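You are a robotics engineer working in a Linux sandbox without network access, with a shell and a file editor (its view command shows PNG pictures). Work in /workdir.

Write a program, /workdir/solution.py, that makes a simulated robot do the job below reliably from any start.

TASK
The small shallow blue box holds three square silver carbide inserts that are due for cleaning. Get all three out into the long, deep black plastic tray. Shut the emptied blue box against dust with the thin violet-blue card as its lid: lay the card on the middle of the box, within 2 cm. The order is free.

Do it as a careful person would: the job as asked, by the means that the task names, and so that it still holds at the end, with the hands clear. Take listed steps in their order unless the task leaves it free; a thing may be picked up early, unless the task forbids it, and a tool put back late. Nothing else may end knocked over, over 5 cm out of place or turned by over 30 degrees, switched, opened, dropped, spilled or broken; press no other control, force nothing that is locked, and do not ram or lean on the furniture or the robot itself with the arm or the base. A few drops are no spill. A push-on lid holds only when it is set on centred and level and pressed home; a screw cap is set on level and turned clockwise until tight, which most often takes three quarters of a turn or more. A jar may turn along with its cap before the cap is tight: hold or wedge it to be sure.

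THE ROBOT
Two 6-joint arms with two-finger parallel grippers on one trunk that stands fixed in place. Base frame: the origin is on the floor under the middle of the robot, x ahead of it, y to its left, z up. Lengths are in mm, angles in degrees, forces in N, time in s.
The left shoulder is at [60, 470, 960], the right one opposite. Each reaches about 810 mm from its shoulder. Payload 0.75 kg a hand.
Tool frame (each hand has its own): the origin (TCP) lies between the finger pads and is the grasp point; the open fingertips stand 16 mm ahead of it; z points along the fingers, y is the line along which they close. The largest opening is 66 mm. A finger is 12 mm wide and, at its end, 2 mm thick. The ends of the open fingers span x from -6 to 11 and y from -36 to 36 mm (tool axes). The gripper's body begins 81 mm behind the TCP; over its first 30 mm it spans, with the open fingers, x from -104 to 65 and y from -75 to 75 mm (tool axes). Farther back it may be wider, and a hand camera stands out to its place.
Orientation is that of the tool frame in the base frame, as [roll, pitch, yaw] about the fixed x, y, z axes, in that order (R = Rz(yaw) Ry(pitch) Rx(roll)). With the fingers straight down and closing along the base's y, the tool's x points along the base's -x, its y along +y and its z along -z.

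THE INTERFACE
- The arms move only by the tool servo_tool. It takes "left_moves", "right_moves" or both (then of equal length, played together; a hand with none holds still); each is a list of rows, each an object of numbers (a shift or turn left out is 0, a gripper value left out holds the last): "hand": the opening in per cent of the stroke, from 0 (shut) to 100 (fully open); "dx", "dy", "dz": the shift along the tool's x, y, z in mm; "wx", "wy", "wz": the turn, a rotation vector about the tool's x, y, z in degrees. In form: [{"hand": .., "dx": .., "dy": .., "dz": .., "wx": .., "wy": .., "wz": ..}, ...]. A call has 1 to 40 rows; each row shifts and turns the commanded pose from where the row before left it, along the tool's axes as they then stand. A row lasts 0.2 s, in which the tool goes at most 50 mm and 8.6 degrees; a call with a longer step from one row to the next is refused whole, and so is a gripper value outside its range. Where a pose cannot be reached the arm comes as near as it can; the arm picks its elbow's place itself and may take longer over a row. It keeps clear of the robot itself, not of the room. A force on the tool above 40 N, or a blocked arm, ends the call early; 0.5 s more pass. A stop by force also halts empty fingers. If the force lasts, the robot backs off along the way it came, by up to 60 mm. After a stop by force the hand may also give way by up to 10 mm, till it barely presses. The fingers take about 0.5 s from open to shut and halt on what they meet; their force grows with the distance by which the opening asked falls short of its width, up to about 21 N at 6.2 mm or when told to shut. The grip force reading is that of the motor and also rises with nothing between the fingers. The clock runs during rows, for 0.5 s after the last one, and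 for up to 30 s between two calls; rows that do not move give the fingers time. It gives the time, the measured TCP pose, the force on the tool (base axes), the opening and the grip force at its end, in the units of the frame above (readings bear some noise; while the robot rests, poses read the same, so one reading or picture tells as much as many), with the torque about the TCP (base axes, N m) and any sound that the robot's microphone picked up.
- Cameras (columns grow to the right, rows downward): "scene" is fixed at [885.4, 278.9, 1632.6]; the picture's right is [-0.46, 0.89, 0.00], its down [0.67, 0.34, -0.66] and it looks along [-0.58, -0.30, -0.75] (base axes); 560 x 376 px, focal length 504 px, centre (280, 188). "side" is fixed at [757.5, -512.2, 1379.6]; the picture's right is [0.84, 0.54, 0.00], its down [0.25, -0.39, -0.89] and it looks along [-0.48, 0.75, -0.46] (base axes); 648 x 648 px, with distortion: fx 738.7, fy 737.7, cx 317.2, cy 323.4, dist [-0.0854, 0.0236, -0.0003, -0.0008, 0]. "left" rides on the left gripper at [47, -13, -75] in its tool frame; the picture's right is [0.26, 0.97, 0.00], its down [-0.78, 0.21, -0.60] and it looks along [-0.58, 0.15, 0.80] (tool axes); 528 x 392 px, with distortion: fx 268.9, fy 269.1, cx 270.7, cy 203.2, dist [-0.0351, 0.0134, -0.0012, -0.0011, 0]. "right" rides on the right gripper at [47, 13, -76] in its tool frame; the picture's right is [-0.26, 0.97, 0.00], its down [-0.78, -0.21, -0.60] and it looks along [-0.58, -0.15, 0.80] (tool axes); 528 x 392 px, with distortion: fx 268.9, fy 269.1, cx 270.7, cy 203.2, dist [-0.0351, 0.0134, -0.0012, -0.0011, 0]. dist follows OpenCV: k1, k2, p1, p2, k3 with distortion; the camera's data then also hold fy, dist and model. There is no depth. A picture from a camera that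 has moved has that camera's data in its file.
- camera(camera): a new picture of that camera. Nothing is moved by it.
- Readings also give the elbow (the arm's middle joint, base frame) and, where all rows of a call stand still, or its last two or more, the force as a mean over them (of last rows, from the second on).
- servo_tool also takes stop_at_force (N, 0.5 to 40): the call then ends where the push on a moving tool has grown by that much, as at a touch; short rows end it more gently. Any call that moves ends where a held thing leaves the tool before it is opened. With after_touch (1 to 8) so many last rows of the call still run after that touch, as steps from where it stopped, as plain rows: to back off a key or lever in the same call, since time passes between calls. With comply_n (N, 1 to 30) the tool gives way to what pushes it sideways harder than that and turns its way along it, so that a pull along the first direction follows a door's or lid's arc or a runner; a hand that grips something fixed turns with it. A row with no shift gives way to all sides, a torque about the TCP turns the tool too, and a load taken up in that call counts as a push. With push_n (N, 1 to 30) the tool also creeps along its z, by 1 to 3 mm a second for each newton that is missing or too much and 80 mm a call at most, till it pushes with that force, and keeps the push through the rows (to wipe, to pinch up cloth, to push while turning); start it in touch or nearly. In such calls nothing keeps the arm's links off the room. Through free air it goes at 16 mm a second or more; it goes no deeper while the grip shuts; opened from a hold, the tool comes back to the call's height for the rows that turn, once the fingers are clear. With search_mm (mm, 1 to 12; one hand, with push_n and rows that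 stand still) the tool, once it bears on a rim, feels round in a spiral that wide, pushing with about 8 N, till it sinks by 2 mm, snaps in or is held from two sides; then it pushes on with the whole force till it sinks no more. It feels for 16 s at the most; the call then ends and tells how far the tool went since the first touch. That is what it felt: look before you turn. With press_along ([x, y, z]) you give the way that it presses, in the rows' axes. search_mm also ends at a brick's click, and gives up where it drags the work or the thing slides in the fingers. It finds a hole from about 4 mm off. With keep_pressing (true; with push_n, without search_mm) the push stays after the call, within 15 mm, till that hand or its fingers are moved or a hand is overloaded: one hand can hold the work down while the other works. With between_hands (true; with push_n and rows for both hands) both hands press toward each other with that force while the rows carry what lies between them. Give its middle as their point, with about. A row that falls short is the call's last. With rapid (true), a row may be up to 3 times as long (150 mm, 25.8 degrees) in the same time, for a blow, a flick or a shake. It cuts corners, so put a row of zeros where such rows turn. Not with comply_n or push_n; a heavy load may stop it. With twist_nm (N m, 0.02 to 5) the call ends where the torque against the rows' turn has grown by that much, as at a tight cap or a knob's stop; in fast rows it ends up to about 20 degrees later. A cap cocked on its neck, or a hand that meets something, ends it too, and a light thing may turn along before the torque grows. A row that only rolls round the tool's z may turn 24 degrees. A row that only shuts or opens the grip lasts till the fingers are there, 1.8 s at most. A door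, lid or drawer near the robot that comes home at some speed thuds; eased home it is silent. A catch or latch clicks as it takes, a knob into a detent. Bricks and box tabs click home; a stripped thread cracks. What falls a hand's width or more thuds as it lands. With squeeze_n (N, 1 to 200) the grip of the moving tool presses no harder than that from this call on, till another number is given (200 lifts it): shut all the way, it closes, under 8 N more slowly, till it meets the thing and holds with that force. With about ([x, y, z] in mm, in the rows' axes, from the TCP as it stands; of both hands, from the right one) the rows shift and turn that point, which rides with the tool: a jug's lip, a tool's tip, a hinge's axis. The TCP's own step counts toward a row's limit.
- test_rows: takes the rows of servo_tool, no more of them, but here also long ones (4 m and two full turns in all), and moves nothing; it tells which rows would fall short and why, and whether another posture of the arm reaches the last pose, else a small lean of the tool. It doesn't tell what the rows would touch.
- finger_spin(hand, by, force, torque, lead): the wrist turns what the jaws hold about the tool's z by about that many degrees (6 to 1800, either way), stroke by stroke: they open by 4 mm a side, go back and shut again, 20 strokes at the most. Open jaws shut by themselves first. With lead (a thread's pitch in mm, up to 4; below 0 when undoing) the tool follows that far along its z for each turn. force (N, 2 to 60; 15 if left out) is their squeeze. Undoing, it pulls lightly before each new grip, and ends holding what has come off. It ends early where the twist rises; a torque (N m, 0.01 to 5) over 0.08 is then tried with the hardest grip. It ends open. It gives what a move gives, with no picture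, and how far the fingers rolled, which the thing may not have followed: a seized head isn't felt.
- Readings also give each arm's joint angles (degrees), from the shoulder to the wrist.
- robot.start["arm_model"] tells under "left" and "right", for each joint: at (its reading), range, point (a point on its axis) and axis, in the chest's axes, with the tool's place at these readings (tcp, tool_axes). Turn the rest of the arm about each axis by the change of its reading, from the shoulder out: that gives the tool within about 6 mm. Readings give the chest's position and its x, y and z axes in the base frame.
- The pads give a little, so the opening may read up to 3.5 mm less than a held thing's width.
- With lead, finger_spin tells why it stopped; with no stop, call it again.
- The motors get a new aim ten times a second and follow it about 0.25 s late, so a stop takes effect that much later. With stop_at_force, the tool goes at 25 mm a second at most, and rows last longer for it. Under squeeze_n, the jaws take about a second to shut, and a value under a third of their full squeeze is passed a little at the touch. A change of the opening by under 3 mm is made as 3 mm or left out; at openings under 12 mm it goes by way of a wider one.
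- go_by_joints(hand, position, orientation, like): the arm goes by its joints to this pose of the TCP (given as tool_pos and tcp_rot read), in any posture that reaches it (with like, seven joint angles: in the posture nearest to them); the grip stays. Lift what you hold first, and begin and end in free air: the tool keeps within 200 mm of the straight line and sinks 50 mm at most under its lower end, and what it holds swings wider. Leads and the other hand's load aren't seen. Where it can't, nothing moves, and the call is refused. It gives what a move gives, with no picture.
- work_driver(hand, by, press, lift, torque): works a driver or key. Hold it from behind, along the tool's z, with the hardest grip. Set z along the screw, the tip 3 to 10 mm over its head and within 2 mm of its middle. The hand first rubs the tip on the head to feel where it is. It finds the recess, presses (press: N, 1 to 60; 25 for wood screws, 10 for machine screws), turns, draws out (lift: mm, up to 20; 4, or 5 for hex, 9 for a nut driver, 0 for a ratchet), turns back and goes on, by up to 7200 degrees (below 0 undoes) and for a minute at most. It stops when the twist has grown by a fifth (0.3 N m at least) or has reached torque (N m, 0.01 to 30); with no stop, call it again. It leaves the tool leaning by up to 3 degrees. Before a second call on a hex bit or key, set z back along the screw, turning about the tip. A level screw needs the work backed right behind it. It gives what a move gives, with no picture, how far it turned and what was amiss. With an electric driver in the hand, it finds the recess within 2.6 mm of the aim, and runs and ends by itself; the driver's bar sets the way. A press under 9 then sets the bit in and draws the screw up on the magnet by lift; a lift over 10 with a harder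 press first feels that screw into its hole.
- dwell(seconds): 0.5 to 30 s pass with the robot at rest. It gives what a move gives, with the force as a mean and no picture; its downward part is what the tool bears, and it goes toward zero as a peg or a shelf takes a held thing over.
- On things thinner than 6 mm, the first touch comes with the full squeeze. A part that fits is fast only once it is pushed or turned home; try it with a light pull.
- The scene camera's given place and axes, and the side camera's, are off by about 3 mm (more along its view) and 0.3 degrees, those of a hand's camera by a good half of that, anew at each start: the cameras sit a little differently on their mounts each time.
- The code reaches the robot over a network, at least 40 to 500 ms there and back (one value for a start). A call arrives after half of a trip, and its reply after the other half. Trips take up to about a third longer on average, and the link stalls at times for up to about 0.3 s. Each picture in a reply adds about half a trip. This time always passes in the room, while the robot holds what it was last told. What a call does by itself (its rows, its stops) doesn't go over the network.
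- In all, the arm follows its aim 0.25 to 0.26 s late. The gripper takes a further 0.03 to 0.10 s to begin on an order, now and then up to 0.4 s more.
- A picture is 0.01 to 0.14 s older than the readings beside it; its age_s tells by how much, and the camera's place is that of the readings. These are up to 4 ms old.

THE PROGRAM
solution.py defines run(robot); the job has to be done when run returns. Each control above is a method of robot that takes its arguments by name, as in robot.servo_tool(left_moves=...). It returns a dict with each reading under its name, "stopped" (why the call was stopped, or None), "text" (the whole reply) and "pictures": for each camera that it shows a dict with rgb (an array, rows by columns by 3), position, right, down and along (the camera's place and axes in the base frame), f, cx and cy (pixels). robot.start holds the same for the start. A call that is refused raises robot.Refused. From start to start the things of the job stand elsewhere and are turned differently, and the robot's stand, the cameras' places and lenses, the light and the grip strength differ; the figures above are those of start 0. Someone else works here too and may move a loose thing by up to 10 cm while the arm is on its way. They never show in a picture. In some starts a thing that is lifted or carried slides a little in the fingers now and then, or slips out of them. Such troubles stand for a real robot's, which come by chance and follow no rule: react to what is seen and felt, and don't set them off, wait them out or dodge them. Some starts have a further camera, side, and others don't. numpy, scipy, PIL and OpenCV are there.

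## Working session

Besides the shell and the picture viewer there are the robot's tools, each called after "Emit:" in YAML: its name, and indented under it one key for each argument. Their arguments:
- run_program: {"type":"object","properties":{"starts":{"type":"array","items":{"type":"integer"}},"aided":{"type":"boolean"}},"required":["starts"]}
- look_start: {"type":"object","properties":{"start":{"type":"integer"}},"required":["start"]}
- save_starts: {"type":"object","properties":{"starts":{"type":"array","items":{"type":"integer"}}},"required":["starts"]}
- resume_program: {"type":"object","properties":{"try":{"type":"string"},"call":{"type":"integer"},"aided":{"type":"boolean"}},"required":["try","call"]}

Start 0 reads:
t: 0.0
left_tool_pos: [291.5, 202.0, 1136.5]
left_tcp_rot: [179.7, -0.4, -180.0]
left_ft_force: [0.2, 0.2, -1.5]
left_wrist_torque: [-0.06, -0.04, 0.01]
left_opening: 66.1
left_grip_force: 0.0
left_joint angles: [49.1, 1.3, 0.0, 73.7, 0.1, 105.6, 49.1]
left_elbow: [102.8, 419.9, 1259.0]
right_tool_pos: [278.6, -81.2, 1134.7]
right_tcp_rot: [-179.4, -0.4, -179.9]
right_ft_force: [1.1, 0.3, 0.6]
right_wrist_torque: [-0.03, 0.03, 0.0]
right_opening: 66.1
right_grip_force: 0.0
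right_joint angles: [60.6, 23.7, 0.0, 41.9, 0.1, 115.1, 60.5]
right_elbow: [146.0, -317.1, 1210.9]
chest position: [-0.1, 0.0, 959.9]
chest axes: [[1.0, 0.0, 0.0], [0.0, 1.0, 0.0], [0.0, 0.0, 1.0]]
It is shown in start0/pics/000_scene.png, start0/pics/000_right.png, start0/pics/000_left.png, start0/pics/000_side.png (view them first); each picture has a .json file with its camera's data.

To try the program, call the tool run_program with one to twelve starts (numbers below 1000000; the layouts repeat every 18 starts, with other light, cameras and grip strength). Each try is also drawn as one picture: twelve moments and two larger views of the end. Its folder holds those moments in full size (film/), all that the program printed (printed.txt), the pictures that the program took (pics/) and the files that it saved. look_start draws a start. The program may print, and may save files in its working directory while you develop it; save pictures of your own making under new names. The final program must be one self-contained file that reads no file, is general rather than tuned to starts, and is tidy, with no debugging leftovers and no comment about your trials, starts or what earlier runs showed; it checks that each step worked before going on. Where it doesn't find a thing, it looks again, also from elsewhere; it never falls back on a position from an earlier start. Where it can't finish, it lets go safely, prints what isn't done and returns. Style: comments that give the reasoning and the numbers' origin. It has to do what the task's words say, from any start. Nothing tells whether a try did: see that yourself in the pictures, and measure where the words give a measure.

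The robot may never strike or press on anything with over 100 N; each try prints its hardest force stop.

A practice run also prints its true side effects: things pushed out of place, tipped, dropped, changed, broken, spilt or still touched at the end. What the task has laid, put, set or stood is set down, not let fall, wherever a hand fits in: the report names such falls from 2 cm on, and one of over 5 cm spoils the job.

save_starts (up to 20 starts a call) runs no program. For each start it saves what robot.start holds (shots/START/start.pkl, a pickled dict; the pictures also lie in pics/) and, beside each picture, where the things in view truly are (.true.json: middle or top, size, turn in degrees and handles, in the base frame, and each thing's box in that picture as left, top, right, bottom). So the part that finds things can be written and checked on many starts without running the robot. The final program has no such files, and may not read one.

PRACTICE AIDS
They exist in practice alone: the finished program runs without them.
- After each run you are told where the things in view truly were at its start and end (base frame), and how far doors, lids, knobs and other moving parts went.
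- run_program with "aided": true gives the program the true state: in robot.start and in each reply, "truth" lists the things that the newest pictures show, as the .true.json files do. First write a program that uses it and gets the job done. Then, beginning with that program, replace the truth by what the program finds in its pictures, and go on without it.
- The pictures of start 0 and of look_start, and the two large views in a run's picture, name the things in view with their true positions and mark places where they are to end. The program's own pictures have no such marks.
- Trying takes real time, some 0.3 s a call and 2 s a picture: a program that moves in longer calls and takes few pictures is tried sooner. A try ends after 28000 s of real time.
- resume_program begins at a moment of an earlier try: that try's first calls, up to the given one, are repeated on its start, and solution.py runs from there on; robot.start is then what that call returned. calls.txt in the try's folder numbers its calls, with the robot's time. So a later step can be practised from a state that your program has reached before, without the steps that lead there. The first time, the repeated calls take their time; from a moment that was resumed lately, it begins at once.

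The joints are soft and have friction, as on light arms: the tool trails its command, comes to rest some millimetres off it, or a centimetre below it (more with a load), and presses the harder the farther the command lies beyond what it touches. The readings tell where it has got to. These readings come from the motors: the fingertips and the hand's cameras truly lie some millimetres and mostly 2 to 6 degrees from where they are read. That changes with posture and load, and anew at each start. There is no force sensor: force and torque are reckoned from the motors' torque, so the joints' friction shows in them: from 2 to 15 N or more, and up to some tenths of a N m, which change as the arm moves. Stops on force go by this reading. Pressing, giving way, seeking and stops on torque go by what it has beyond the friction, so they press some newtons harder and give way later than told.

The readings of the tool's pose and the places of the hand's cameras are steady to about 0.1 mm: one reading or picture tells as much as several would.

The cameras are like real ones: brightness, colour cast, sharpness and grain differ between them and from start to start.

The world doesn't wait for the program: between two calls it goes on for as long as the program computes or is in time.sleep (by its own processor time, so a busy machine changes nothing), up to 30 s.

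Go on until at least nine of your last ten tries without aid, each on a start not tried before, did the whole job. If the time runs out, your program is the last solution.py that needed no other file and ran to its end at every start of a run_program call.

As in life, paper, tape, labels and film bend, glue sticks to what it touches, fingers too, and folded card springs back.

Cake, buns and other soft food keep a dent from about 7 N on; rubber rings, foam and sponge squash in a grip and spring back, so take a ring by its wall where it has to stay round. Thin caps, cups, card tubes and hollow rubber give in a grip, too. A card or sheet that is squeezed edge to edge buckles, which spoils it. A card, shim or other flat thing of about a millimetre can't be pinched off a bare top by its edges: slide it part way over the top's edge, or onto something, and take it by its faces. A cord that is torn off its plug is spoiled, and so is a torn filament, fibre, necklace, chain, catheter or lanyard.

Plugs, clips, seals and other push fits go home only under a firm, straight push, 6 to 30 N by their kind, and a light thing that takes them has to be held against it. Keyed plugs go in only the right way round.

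```bash
cd /workdir; ls -laR . | head -50; cat start0/pics/*.json; nproc; free -g; python3 -V
```

```text
.:
total 16
drwxr-xr-x  4 agent agent 4096 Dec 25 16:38 .
drwxr-xr-x 22 root  root  4096 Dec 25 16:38 ..
drwxr-xr-x  2 agent agent 4096 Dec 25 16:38 pics
drwxr-xr-x  3 agent agent 4096 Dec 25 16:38 start0

./pics:
total 8
drwxr-xr-x 2 agent agent 4096 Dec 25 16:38 .
drwxr-xr-x 4 agent agent 4096 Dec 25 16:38 ..

./start0:
total 12
drwxr-xr-x 3 agent agent 4096 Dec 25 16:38 .
drwxr-xr-x 4 agent agent 4096 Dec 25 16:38 ..
drwxr-xr-x 2 agent agent 4096 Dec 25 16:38 pics

./start0/pics:
total 1448
drwxr-xr-x 2 agent agent   4096 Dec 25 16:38 .
drwxr-xr-x 3 agent agent   4096 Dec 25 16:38 ..
-rw-r--r-- 1 agent agent    276 Jan  1  1970 000_left.json
-rw-r--r-- 1 agent agent 247595 Jan  1  1970 000_left.png
-rw-r--r-- 1 agent agent    278 Jan  1  1970 000_right.json
-rw-r--r-- 1 agent agent 310173 Jan  1  1970 000_right.png
-rw-r--r-- 1 agent agent    195 Jan  1  1970 000_scene.json
-rw-r--r-- 1 agent agent 315448 Jan  1  1970 000_scene.png
-rw-r--r-- 1 agent agent    275 Jan  1  1970 000_side.json
-rw-r--r-- 1 agent agent 576684 Jan  1  1970 000_side.png
{"position": [244.6, 189.6, 1211.7], "right": [-0.2559, 0.9667, 0.0076], "down": [0.7794, 0.2015, 0.5934], "along": [0.5721, 0.1577, -0.8049], "f": 268.9, "cx": 270.7, "cy": 203.2, "fy": 269.1, "dist": [-0.0351, 0.0134, -0.0012, -0.0011, 0], "model": "radial", "age_s": 0.086}{"position": [231.1, -68.4, 1210.2], "right": [0.2551, 0.9668, -0.0121], "down": [0.7799, -0.1983, 0.5936], "along": [0.5715, -0.1608, -0.8047], "f": 268.9, "cx": 270.7, "cy": 203.2, "fy": 269.1, "dist": [-0.0351, 0.0134, -0.0012, -0.0011, 0], "model": "radial", "age_s": 0.093}{"position": [885.4, 278.9, 1632.6], "right": [-0.4564, 0.8898, 0.0], "down":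 [0.6707, 0.3441, -0.657], "along": [-0.5846, -0.2999, -0.7539], "f": 503.6, "cx": 280.0, "cy": 188.0, "age_s": 0.085}{"position": [757.5, -512.2, 1379.6], "right": [0.844, 0.5364, 0.0], "down": [0.2481, -0.3904, -0.8866], "along": [-0.4755, 0.7482, -0.4626], "f": 738.7, "cx": 317.2, "cy": 323.4, "fy": 737.7, "dist": [-0.0854, 0.0236, -0.0003, -0.0008, 0], "model": "radial", "age_s": 0.091}2
               total        used        free      shared  buff/cache   available
Mem:               3           0           3           0           0           3
Swap:              0           0           0
Python 3.13.15
```

View /workdir/start0/pics/000_scene.png

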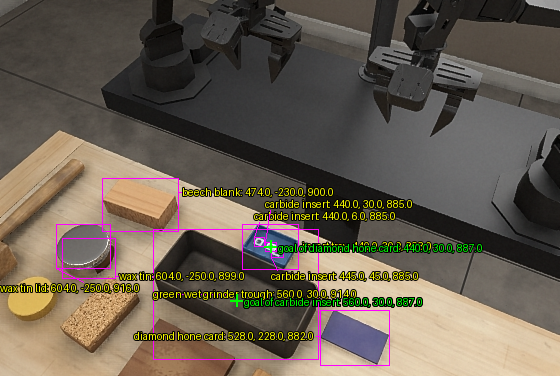

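View /workdir/start0/pics/000_right.png

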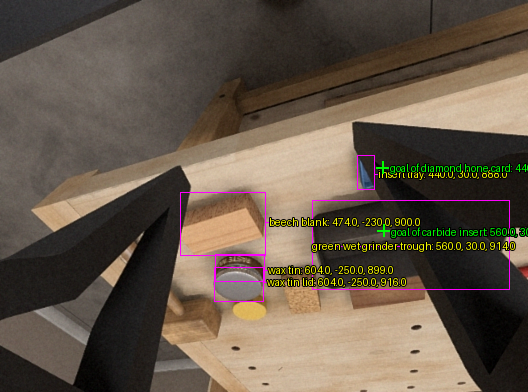

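View /workdir/start0/pics/000_left.png

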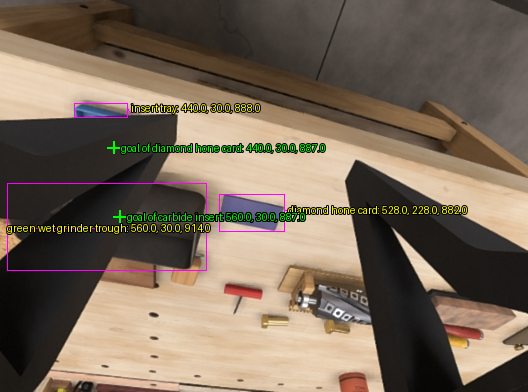

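View /workdir/start0/pics/000_side.png

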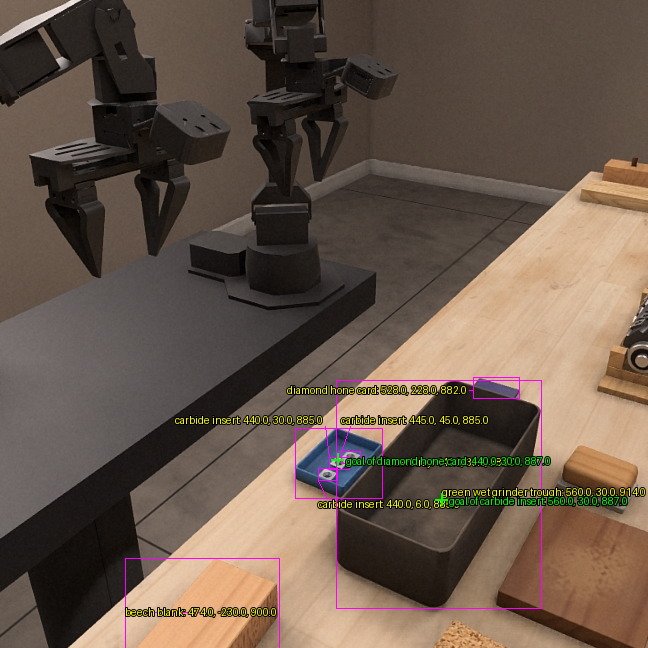

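Emit:
save_starts:
  starts: [0,1,2,3,4,5,6,7,8,9,10,11,12,13,14,15,16,17]

```text
shots/0: start.pkl, pics/000_scene.true.json, pics/000_right.true.json, pics/000_left.true.json, pics/000_side.true.json
shots/1: start.pkl, pics/000_scene.true.json, pics/000_right.true.json, pics/000_left.true.json, pics/000_side.true.json
shots/2: start.pkl, pics/000_scene.true.json, pics/000_right.true.json, pics/000_left.true.json, pics/000_side.true.json
shots/3: start.pkl, pics/000_scene.true.json, pics/000_right.true.json, pics/000_left.true.json, pics/000_side.true.json
shots/4: start.pkl, pics/000_scene.true.json, pics/000_right.true.json, pics/000_left.true.json, pics/000_side.true.json
shots/5: start.pkl, pics/000_scene.true.json, pics/000_right.true.json, pics/000_left.true.json, pics/000_side.true.json
shots/6: start.pkl, pics/000_scene.true.json, pics/000_right.true.json, pics/000_left.true.json, pics/000_side.true.json
shots/7: start.pkl, pics/000_scene.true.json, pics/000_right.true.json, pics/000_left.true.json, pics/000_side.true.json
shots/8: start.pkl, pics/000_scene.true.json, pics/000_right.true.json, pics/000_left.true.json, pics/000_side.true.json
shots/9: start.pkl, pics/000_scene.true.json, pics/000_right.true.json, pics/000_left.true.json, pics/000_side.true.json
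shots/10: start.pkl, pics/000_scene.true.json, pics/000_right.true.json, pics/000_left.true.json, pics/000_side.true.json
shots/11: start.pkl, pics/000_scene.true.json, pics/000_right.true.json, pics/000_left.true.json, pics/000_side.true.json
shots/12: start.pkl, pics/000_scene.true.json, pics/000_right.true.json, pics/000_left.true.json, pics/000_side.true.json
shots/13: start.pkl, pics/000_scene.true.json, pics/000_right.true.json, pics/000_left.true.json, pics/000_side.true.json
shots/14: start.pkl, pics/000_scene.true.json, pics/000_right.true.json, pics/000_left.true.json, pics/000_side.true.json
shots/15: start.pkl, pics/000_scene.true.json, pics/000_right.true.json, pics/000_left.true.json, pics/000_side.true.json
shots/16: start.pkl, pics/000_scene.true.json, pics/000_right.true.json, pics/000_left.true.json, pics/000_side.true.json
shots/17: start.pkl, pics/000_scene.true.json, pics/000_right.true.json, pics/000_left.true.json, pics/000_side.true.json
```

```bash
cd /workdir; ls shots/0 shots/0/pics; cat shots/0/pics/000_scene.true.json; echo; cat shots/0/pics/000_left.true.json; echo; python3 -c "
import pickle
d=pickle.load(open('shots/0/start.pkl','rb'))
for k,v in d.items():
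    if k=='pictures':
        for c,p in v.items(): print(c,{a:(b if a!='rgb' else b.shape) for a,b in p.items()})
    else: print(k,repr(v))
"; pip list 2>/dev/null
```

```text
shots/0:
pics
start.pkl

shots/0/pics:
000_left.json
000_left.png
000_left.true.json
000_right.json
000_right.png
000_right.true.json
000_scene.json
000_scene.png
000_scene.true.json
000_side.json
000_side.png
000_side.true.json
{"time_s": 0.0, "things": [{"name": "carbide insert", "centre": [440.0, 6.0, 885.0], "size": [15.0, 15.0, 2.0], "yaw": -90.0, "tilt": 0, "foot_top_z": [884.0, 886.0], "box": [254, 237, 264, 246]}, {"name": "green wet grinder trough", "centre": [560.0, 30.0, 914.0], "size": [108.0, 250.0, 69.0], "yaw": 0.0, "tilt": 0, "foot_top_z": [880.0, 949.0], "box": [153, 229, 318, 359]}, {"name": "carbide insert", "centre": [445.0, 45.0, 885.0], "size": [15.0, 15.0, 2.0], "yaw": -90.0, "tilt": 0, "foot_top_z": [884.0, 886.0], "box": [271, 247, 283, 257]}, {"name": "carbide insert", "centre": [440.0, 30.0, 885.0], "size": [15.0, 15.0, 2.0], "yaw": -90.0, "tilt": 0, "foot_top_z": [884.0, 886.0], "box": [265, 242, 276, 251]}, {"name": "diamond hone card", "centre": [528.0, 228.0, 882.0], "size": [96.0, 54.0, 4.0], "yaw": -90.0, "tilt": 0, "foot_top_z": [880.0, 884.0], "box": [320, 310, 389, 365]}, {"name": "insert tray", "centre": [440.0, 30.0, 888.0], "size": [85.0, 60.0, 16.0], "yaw": -90.0, "tilt": 0, "foot_top_z": [880.0, 896.0], "box": [242, 224, 298, 269]}, {"name": "beech blank", "centre": [474.0, -230.0, 900.0], "size": [120.0, 60.0, 40.0], "yaw": -85.0, "tilt": 0, "foot_top_z": [880.0, 920.0], "box": [102, 178, 178, 231]}, {"name": "wax tin lid", "centre": [604.0, -250.0, 916.0], "size": [88.0, 87.0, 10.0], "yaw": -90.0, "tilt": 0, "foot_top_z": [911.0, 921.0], "box": [56, 224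, 110, 268]}, {"name": "wax tin", "centre": [604.0, -250.0, 899.0], "size": [89.0, 89.0, 38.0], "yaw": -90.0, "tilt": 0, "foot_top_z": [880.0, 918.0], "box": [62, 238, 115, 278]}]}
{"time_s": 0.0, "things": [{"name": "carbide insert", "centre": [440.0, 6.0, 885.0], "size": [15.0, 15.0, 2.0], "yaw": -90.0, "tilt": 0, "foot_top_z": [884.0, 886.0]}, {"name": "green wet grinder trough", "centre": [560.0, 30.0, 914.0], "size": [108.0, 250.0, 69.0], "yaw": 0.0, "tilt": 0, "foot_top_z": [880.0, 949.0], "box": [7, 183, 206, 270]}, {"name": "carbide insert", "centre": [445.0, 45.0, 885.0], "size": [15.0, 15.0, 2.0], "yaw": -90.0, "tilt": 0, "foot_top_z": [884.0, 886.0]}, {"name": "carbide insert", "centre": [440.0, 30.0, 885.0], "size": [15.0, 15.0, 2.0], "yaw": -90.0, "tilt": 0, "foot_top_z": [884.0, 886.0]}, {"name": "diamond hone card", "centre": [528.0, 228.0, 882.0], "size": [96.0, 54.0, 4.0], "yaw": -90.0, "tilt": 0, "foot_top_z": [880.0, 884.0], "box": [219, 194, 284, 231]}, {"name": "insert tray", "centre": [440.0, 30.0, 888.0], "size": [85.0, 60.0, 16.0], "yaw": -90.0, "tilt": 0, "foot_top_z": [880.0, 896.0], "box": [74, 103, 127, 117]}, {"name": "beech blank", "centre": [474.0, -230.0, 900.0], "size": [120.0, 60.0, 40.0], "yaw": -85.0, "tilt": 0, "foot_top_z": [880.0, 920.0]}, {"name": "wax tin lid", "centre": [604.0, -250.0, 916.0], "size": [88.0, 87.0, 10.0], "yaw": -90.0, "tilt": 0, "foot_top_z": [911.0, 921.0]}, {"name": "wax tin", "centre": [604.0, -250.0, 899.0], "size": [89.0, 89.0, 38.0], "yaw": -90.0, "tilt": 0, "foot_top_z": [880.0, 918.0]}]}
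stopped None
text 't: 0.0\nleft_tool_pos: [291.5, 202.0, 1136.5]\nleft_tcp_rot: [179.7, -0.4, -180.0]\nleft_ft_force: [0.2, 0.2, -1.5]\nleft_wrist_torque: [-0.06, -0.04, 0.01]\nleft_opening: 66.1\nleft_grip_force: 0.0\nleft_joint angles: [49.1, 1.3, 0.0, 73.7, 0.1, 105.6, 49.1]\nleft_elbow: [102.8, 419.9, 1259.0]\nright_tool_pos: [278.6, -81.2, 1134.7]\nright_tcp_rot: [-179.4, -0.4, -179.9]\nright_ft_force: [1.1, 0.3, 0.6]\nright_wrist_torque: [-0.03, 0.03, 0.0]\nright_opening: 66.1\nright_grip_force: 0.0\nright_joint angles: [60.6, 23.7, 0.0, 41.9, 0.1, 115.1, 60.5]\nright_elbow: [146.0, -317.1, 1210.9]\nchest position: [-0.1, 0.0, 959.9]\nchest axes: [[1.0, 0.0, 0.0], [0.0, 1.0, 0.0], [0.0, 0.0, 1.0]]'
t 0.0
left_tool_pos [291.5, 202.0, 1136.5]
left_tcp_rot [179.7, -0.4, -180.0]
left_ft_force [0.2, 0.2, -1.5]
left_wrist_torque [-0.06, -0.04, 0.01]
left_opening 66.1
left_grip_force 0.0
left_joint angles [49.1, 1.3, 0.0, 73.7, 0.1, 105.6, 49.1]
left_elbow [102.8, 419.9, 1259.0]
right_tool_pos [278.6, -81.2, 1134.7]
right_tcp_rot [-179.4, -0.4, -179.9]
right_ft_force [1.1, 0.3, 0.6]
right_wrist_torque [-0.03, 0.03, 0.0]
right_opening 66.1
right_grip_force 0.0
right_joint angles [60.6, 23.7, 0.0, 41.9, 0.1, 115.1, 60.5]
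right_elbow [146.0, -317.1, 1210.9]
chest position [-0.1, 0.0, 959.9]
chest axes [[1.0, 0.0, 0.0], [0.0, 1.0, 0.0], [0.0, 0.0, 1.0]]
scene {'position': array([ 885.4,  278.9, 1632.6]), 'right': array([-0.4564,  0.8898,  0.    ]), 'down': array([ 0.6707,  0.3441, -0.657 ]), 'along': array([-0.5846, -0.2999, -0.7539]), 'f': 503.6, 'cx': 280.0, 'cy': 188.0, 'age_s': 0.085, 'rgb': (376, 560, 3)}
right {'position': array([ 231.1,  -68.4, 1210.2]), 'right': array([ 0.2551,  0.9668, -0.0121]), 'down': array([ 0.7799, -0.1983,  0.5936]), 'along': array([ 0.5715, -0.1608, -0.8047]), 'f': 268.9, 'cx': 270.7, 'cy': 203.2, 'fy': 269.1, 'dist': array([-0.0351,  0.0134, -0.0012, -0.0011,  0.    ]), 'model': 'radial', 'age_s': 0.093, 'rgb': (392, 528, 3)}
left {'position': array([ 244.6,  189.6, 1211.7]), 'right': array([-0.2559,  0.9667,  0.0076]), 'down': array([0.7794, 0.2015, 0.5934]), 'along': array([ 0.5721,  0.1577, -0.8049]), 'f': 268.9, 'cx': 270.7, 'cy': 203.2, 'fy': 269.1, 'dist': array([-0.0351,  0.0134, -0.0012, -0.0011,  0.    ]), 'model': 'radial', 'age_s': 0.086, 'rgb': (392, 528, 3)}
side {'position': array([ 757.5, -512.2, 1379.6]), 'right': array([0.844 , 0.5364, 0.    ]), 'down': array([ 0.2481, -0.3904, -0.8866]), 'along': array([-0.4755,  0.7482, -0.4626]), 'f': 738.7, 'cx': 317.2, 'cy': 323.4, 'fy': 737.7, 'dist': array([-0.0854,  0.0236, -0.0003, -0.0008,  0.    ]), 'model': 'radial', 'age_s': 0.091, 'rgb': (648, 648, 3)}
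arm_model {'left': {'at': [49.15, 1.3, 0.0, 73.67, 0.09, 105.55, 49.14], 'range': [[-175.0, 175.0], [-104.0, 70.0], [0.0, 0.0], [2.0, 178.0], [-175.0, 175.0], [-105.0, 126.0], [-175.0, 175.0]], 'point': [[60.0, 470.0, -48.0], [60.0, 470.0, 0.0], [60.0, 470.0, 0.0], [103.4, 419.8, 298.6], [229.7, 273.7, 350.4], [292.9, 200.7, 376.4], [292.2, 201.3, 271.6]], 'axis': [[0.0, 0.0, -1.0], [0.7564, 0.6541, 0.0], [0.0, 0.0, 0.0], [0.7564, 0.6541, 0.0], [-0.6317, 0.7305, -0.2594], [0.7566, 0.6538, -0.0014], [0.007, -0.0059, 1.0]], 'slides': [False, False, False, False, False, False, False], 'tcp': [291.6, 201.9, 176.6], 'tool_axes': [[-1.0, -0.0003, 0.0062], [-0.0003, 1.0, 0.0059], [-0.0062, 0.0059, -1.0]]}, 'right': {'at': [60.63, 23.74, 0.0, 41.89, 0.1, 115.14, 60.54], 'range': [[-175.0, 175.0], [-104.0, 70.0], [0.0, 0.0], [2.0, 178.0], [-175.0, 175.0], [-105.0, 126.0], [-175.0, 175.0]], 'point': [[60.0, -470.0, -48.1], [60.0, -470.0, 0.0], [60.0, -470.0, 0.0], [146.0, -317.2, 250.6], [235.3, -158.5, 333.2], [280.0, -79.1, 374.5], [279.1, -80.2, 269.7]], 'axis': [[0.0, 0.0, 1.0], [-0.8715, 0.4904, 0.0], [0.0, 0.0, 0.0], [-0.8715, 0.4904, 0.0], [0.4467, 0.7938, 0.4127], [-0.8719, 0.4898, 0.0016], [-0.0079, -0.0108, -0.9999]], 'slides': [False, False, False, False, False, False, False], 'tcp': [278.5, -81.3, 174.7], 'tool_axes': [[-1.0, -0.0015, 0.0071], [-0.0016, 0.9999, -0.0108], [-0.0071, -0.0108, -0.9999]]}}
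```

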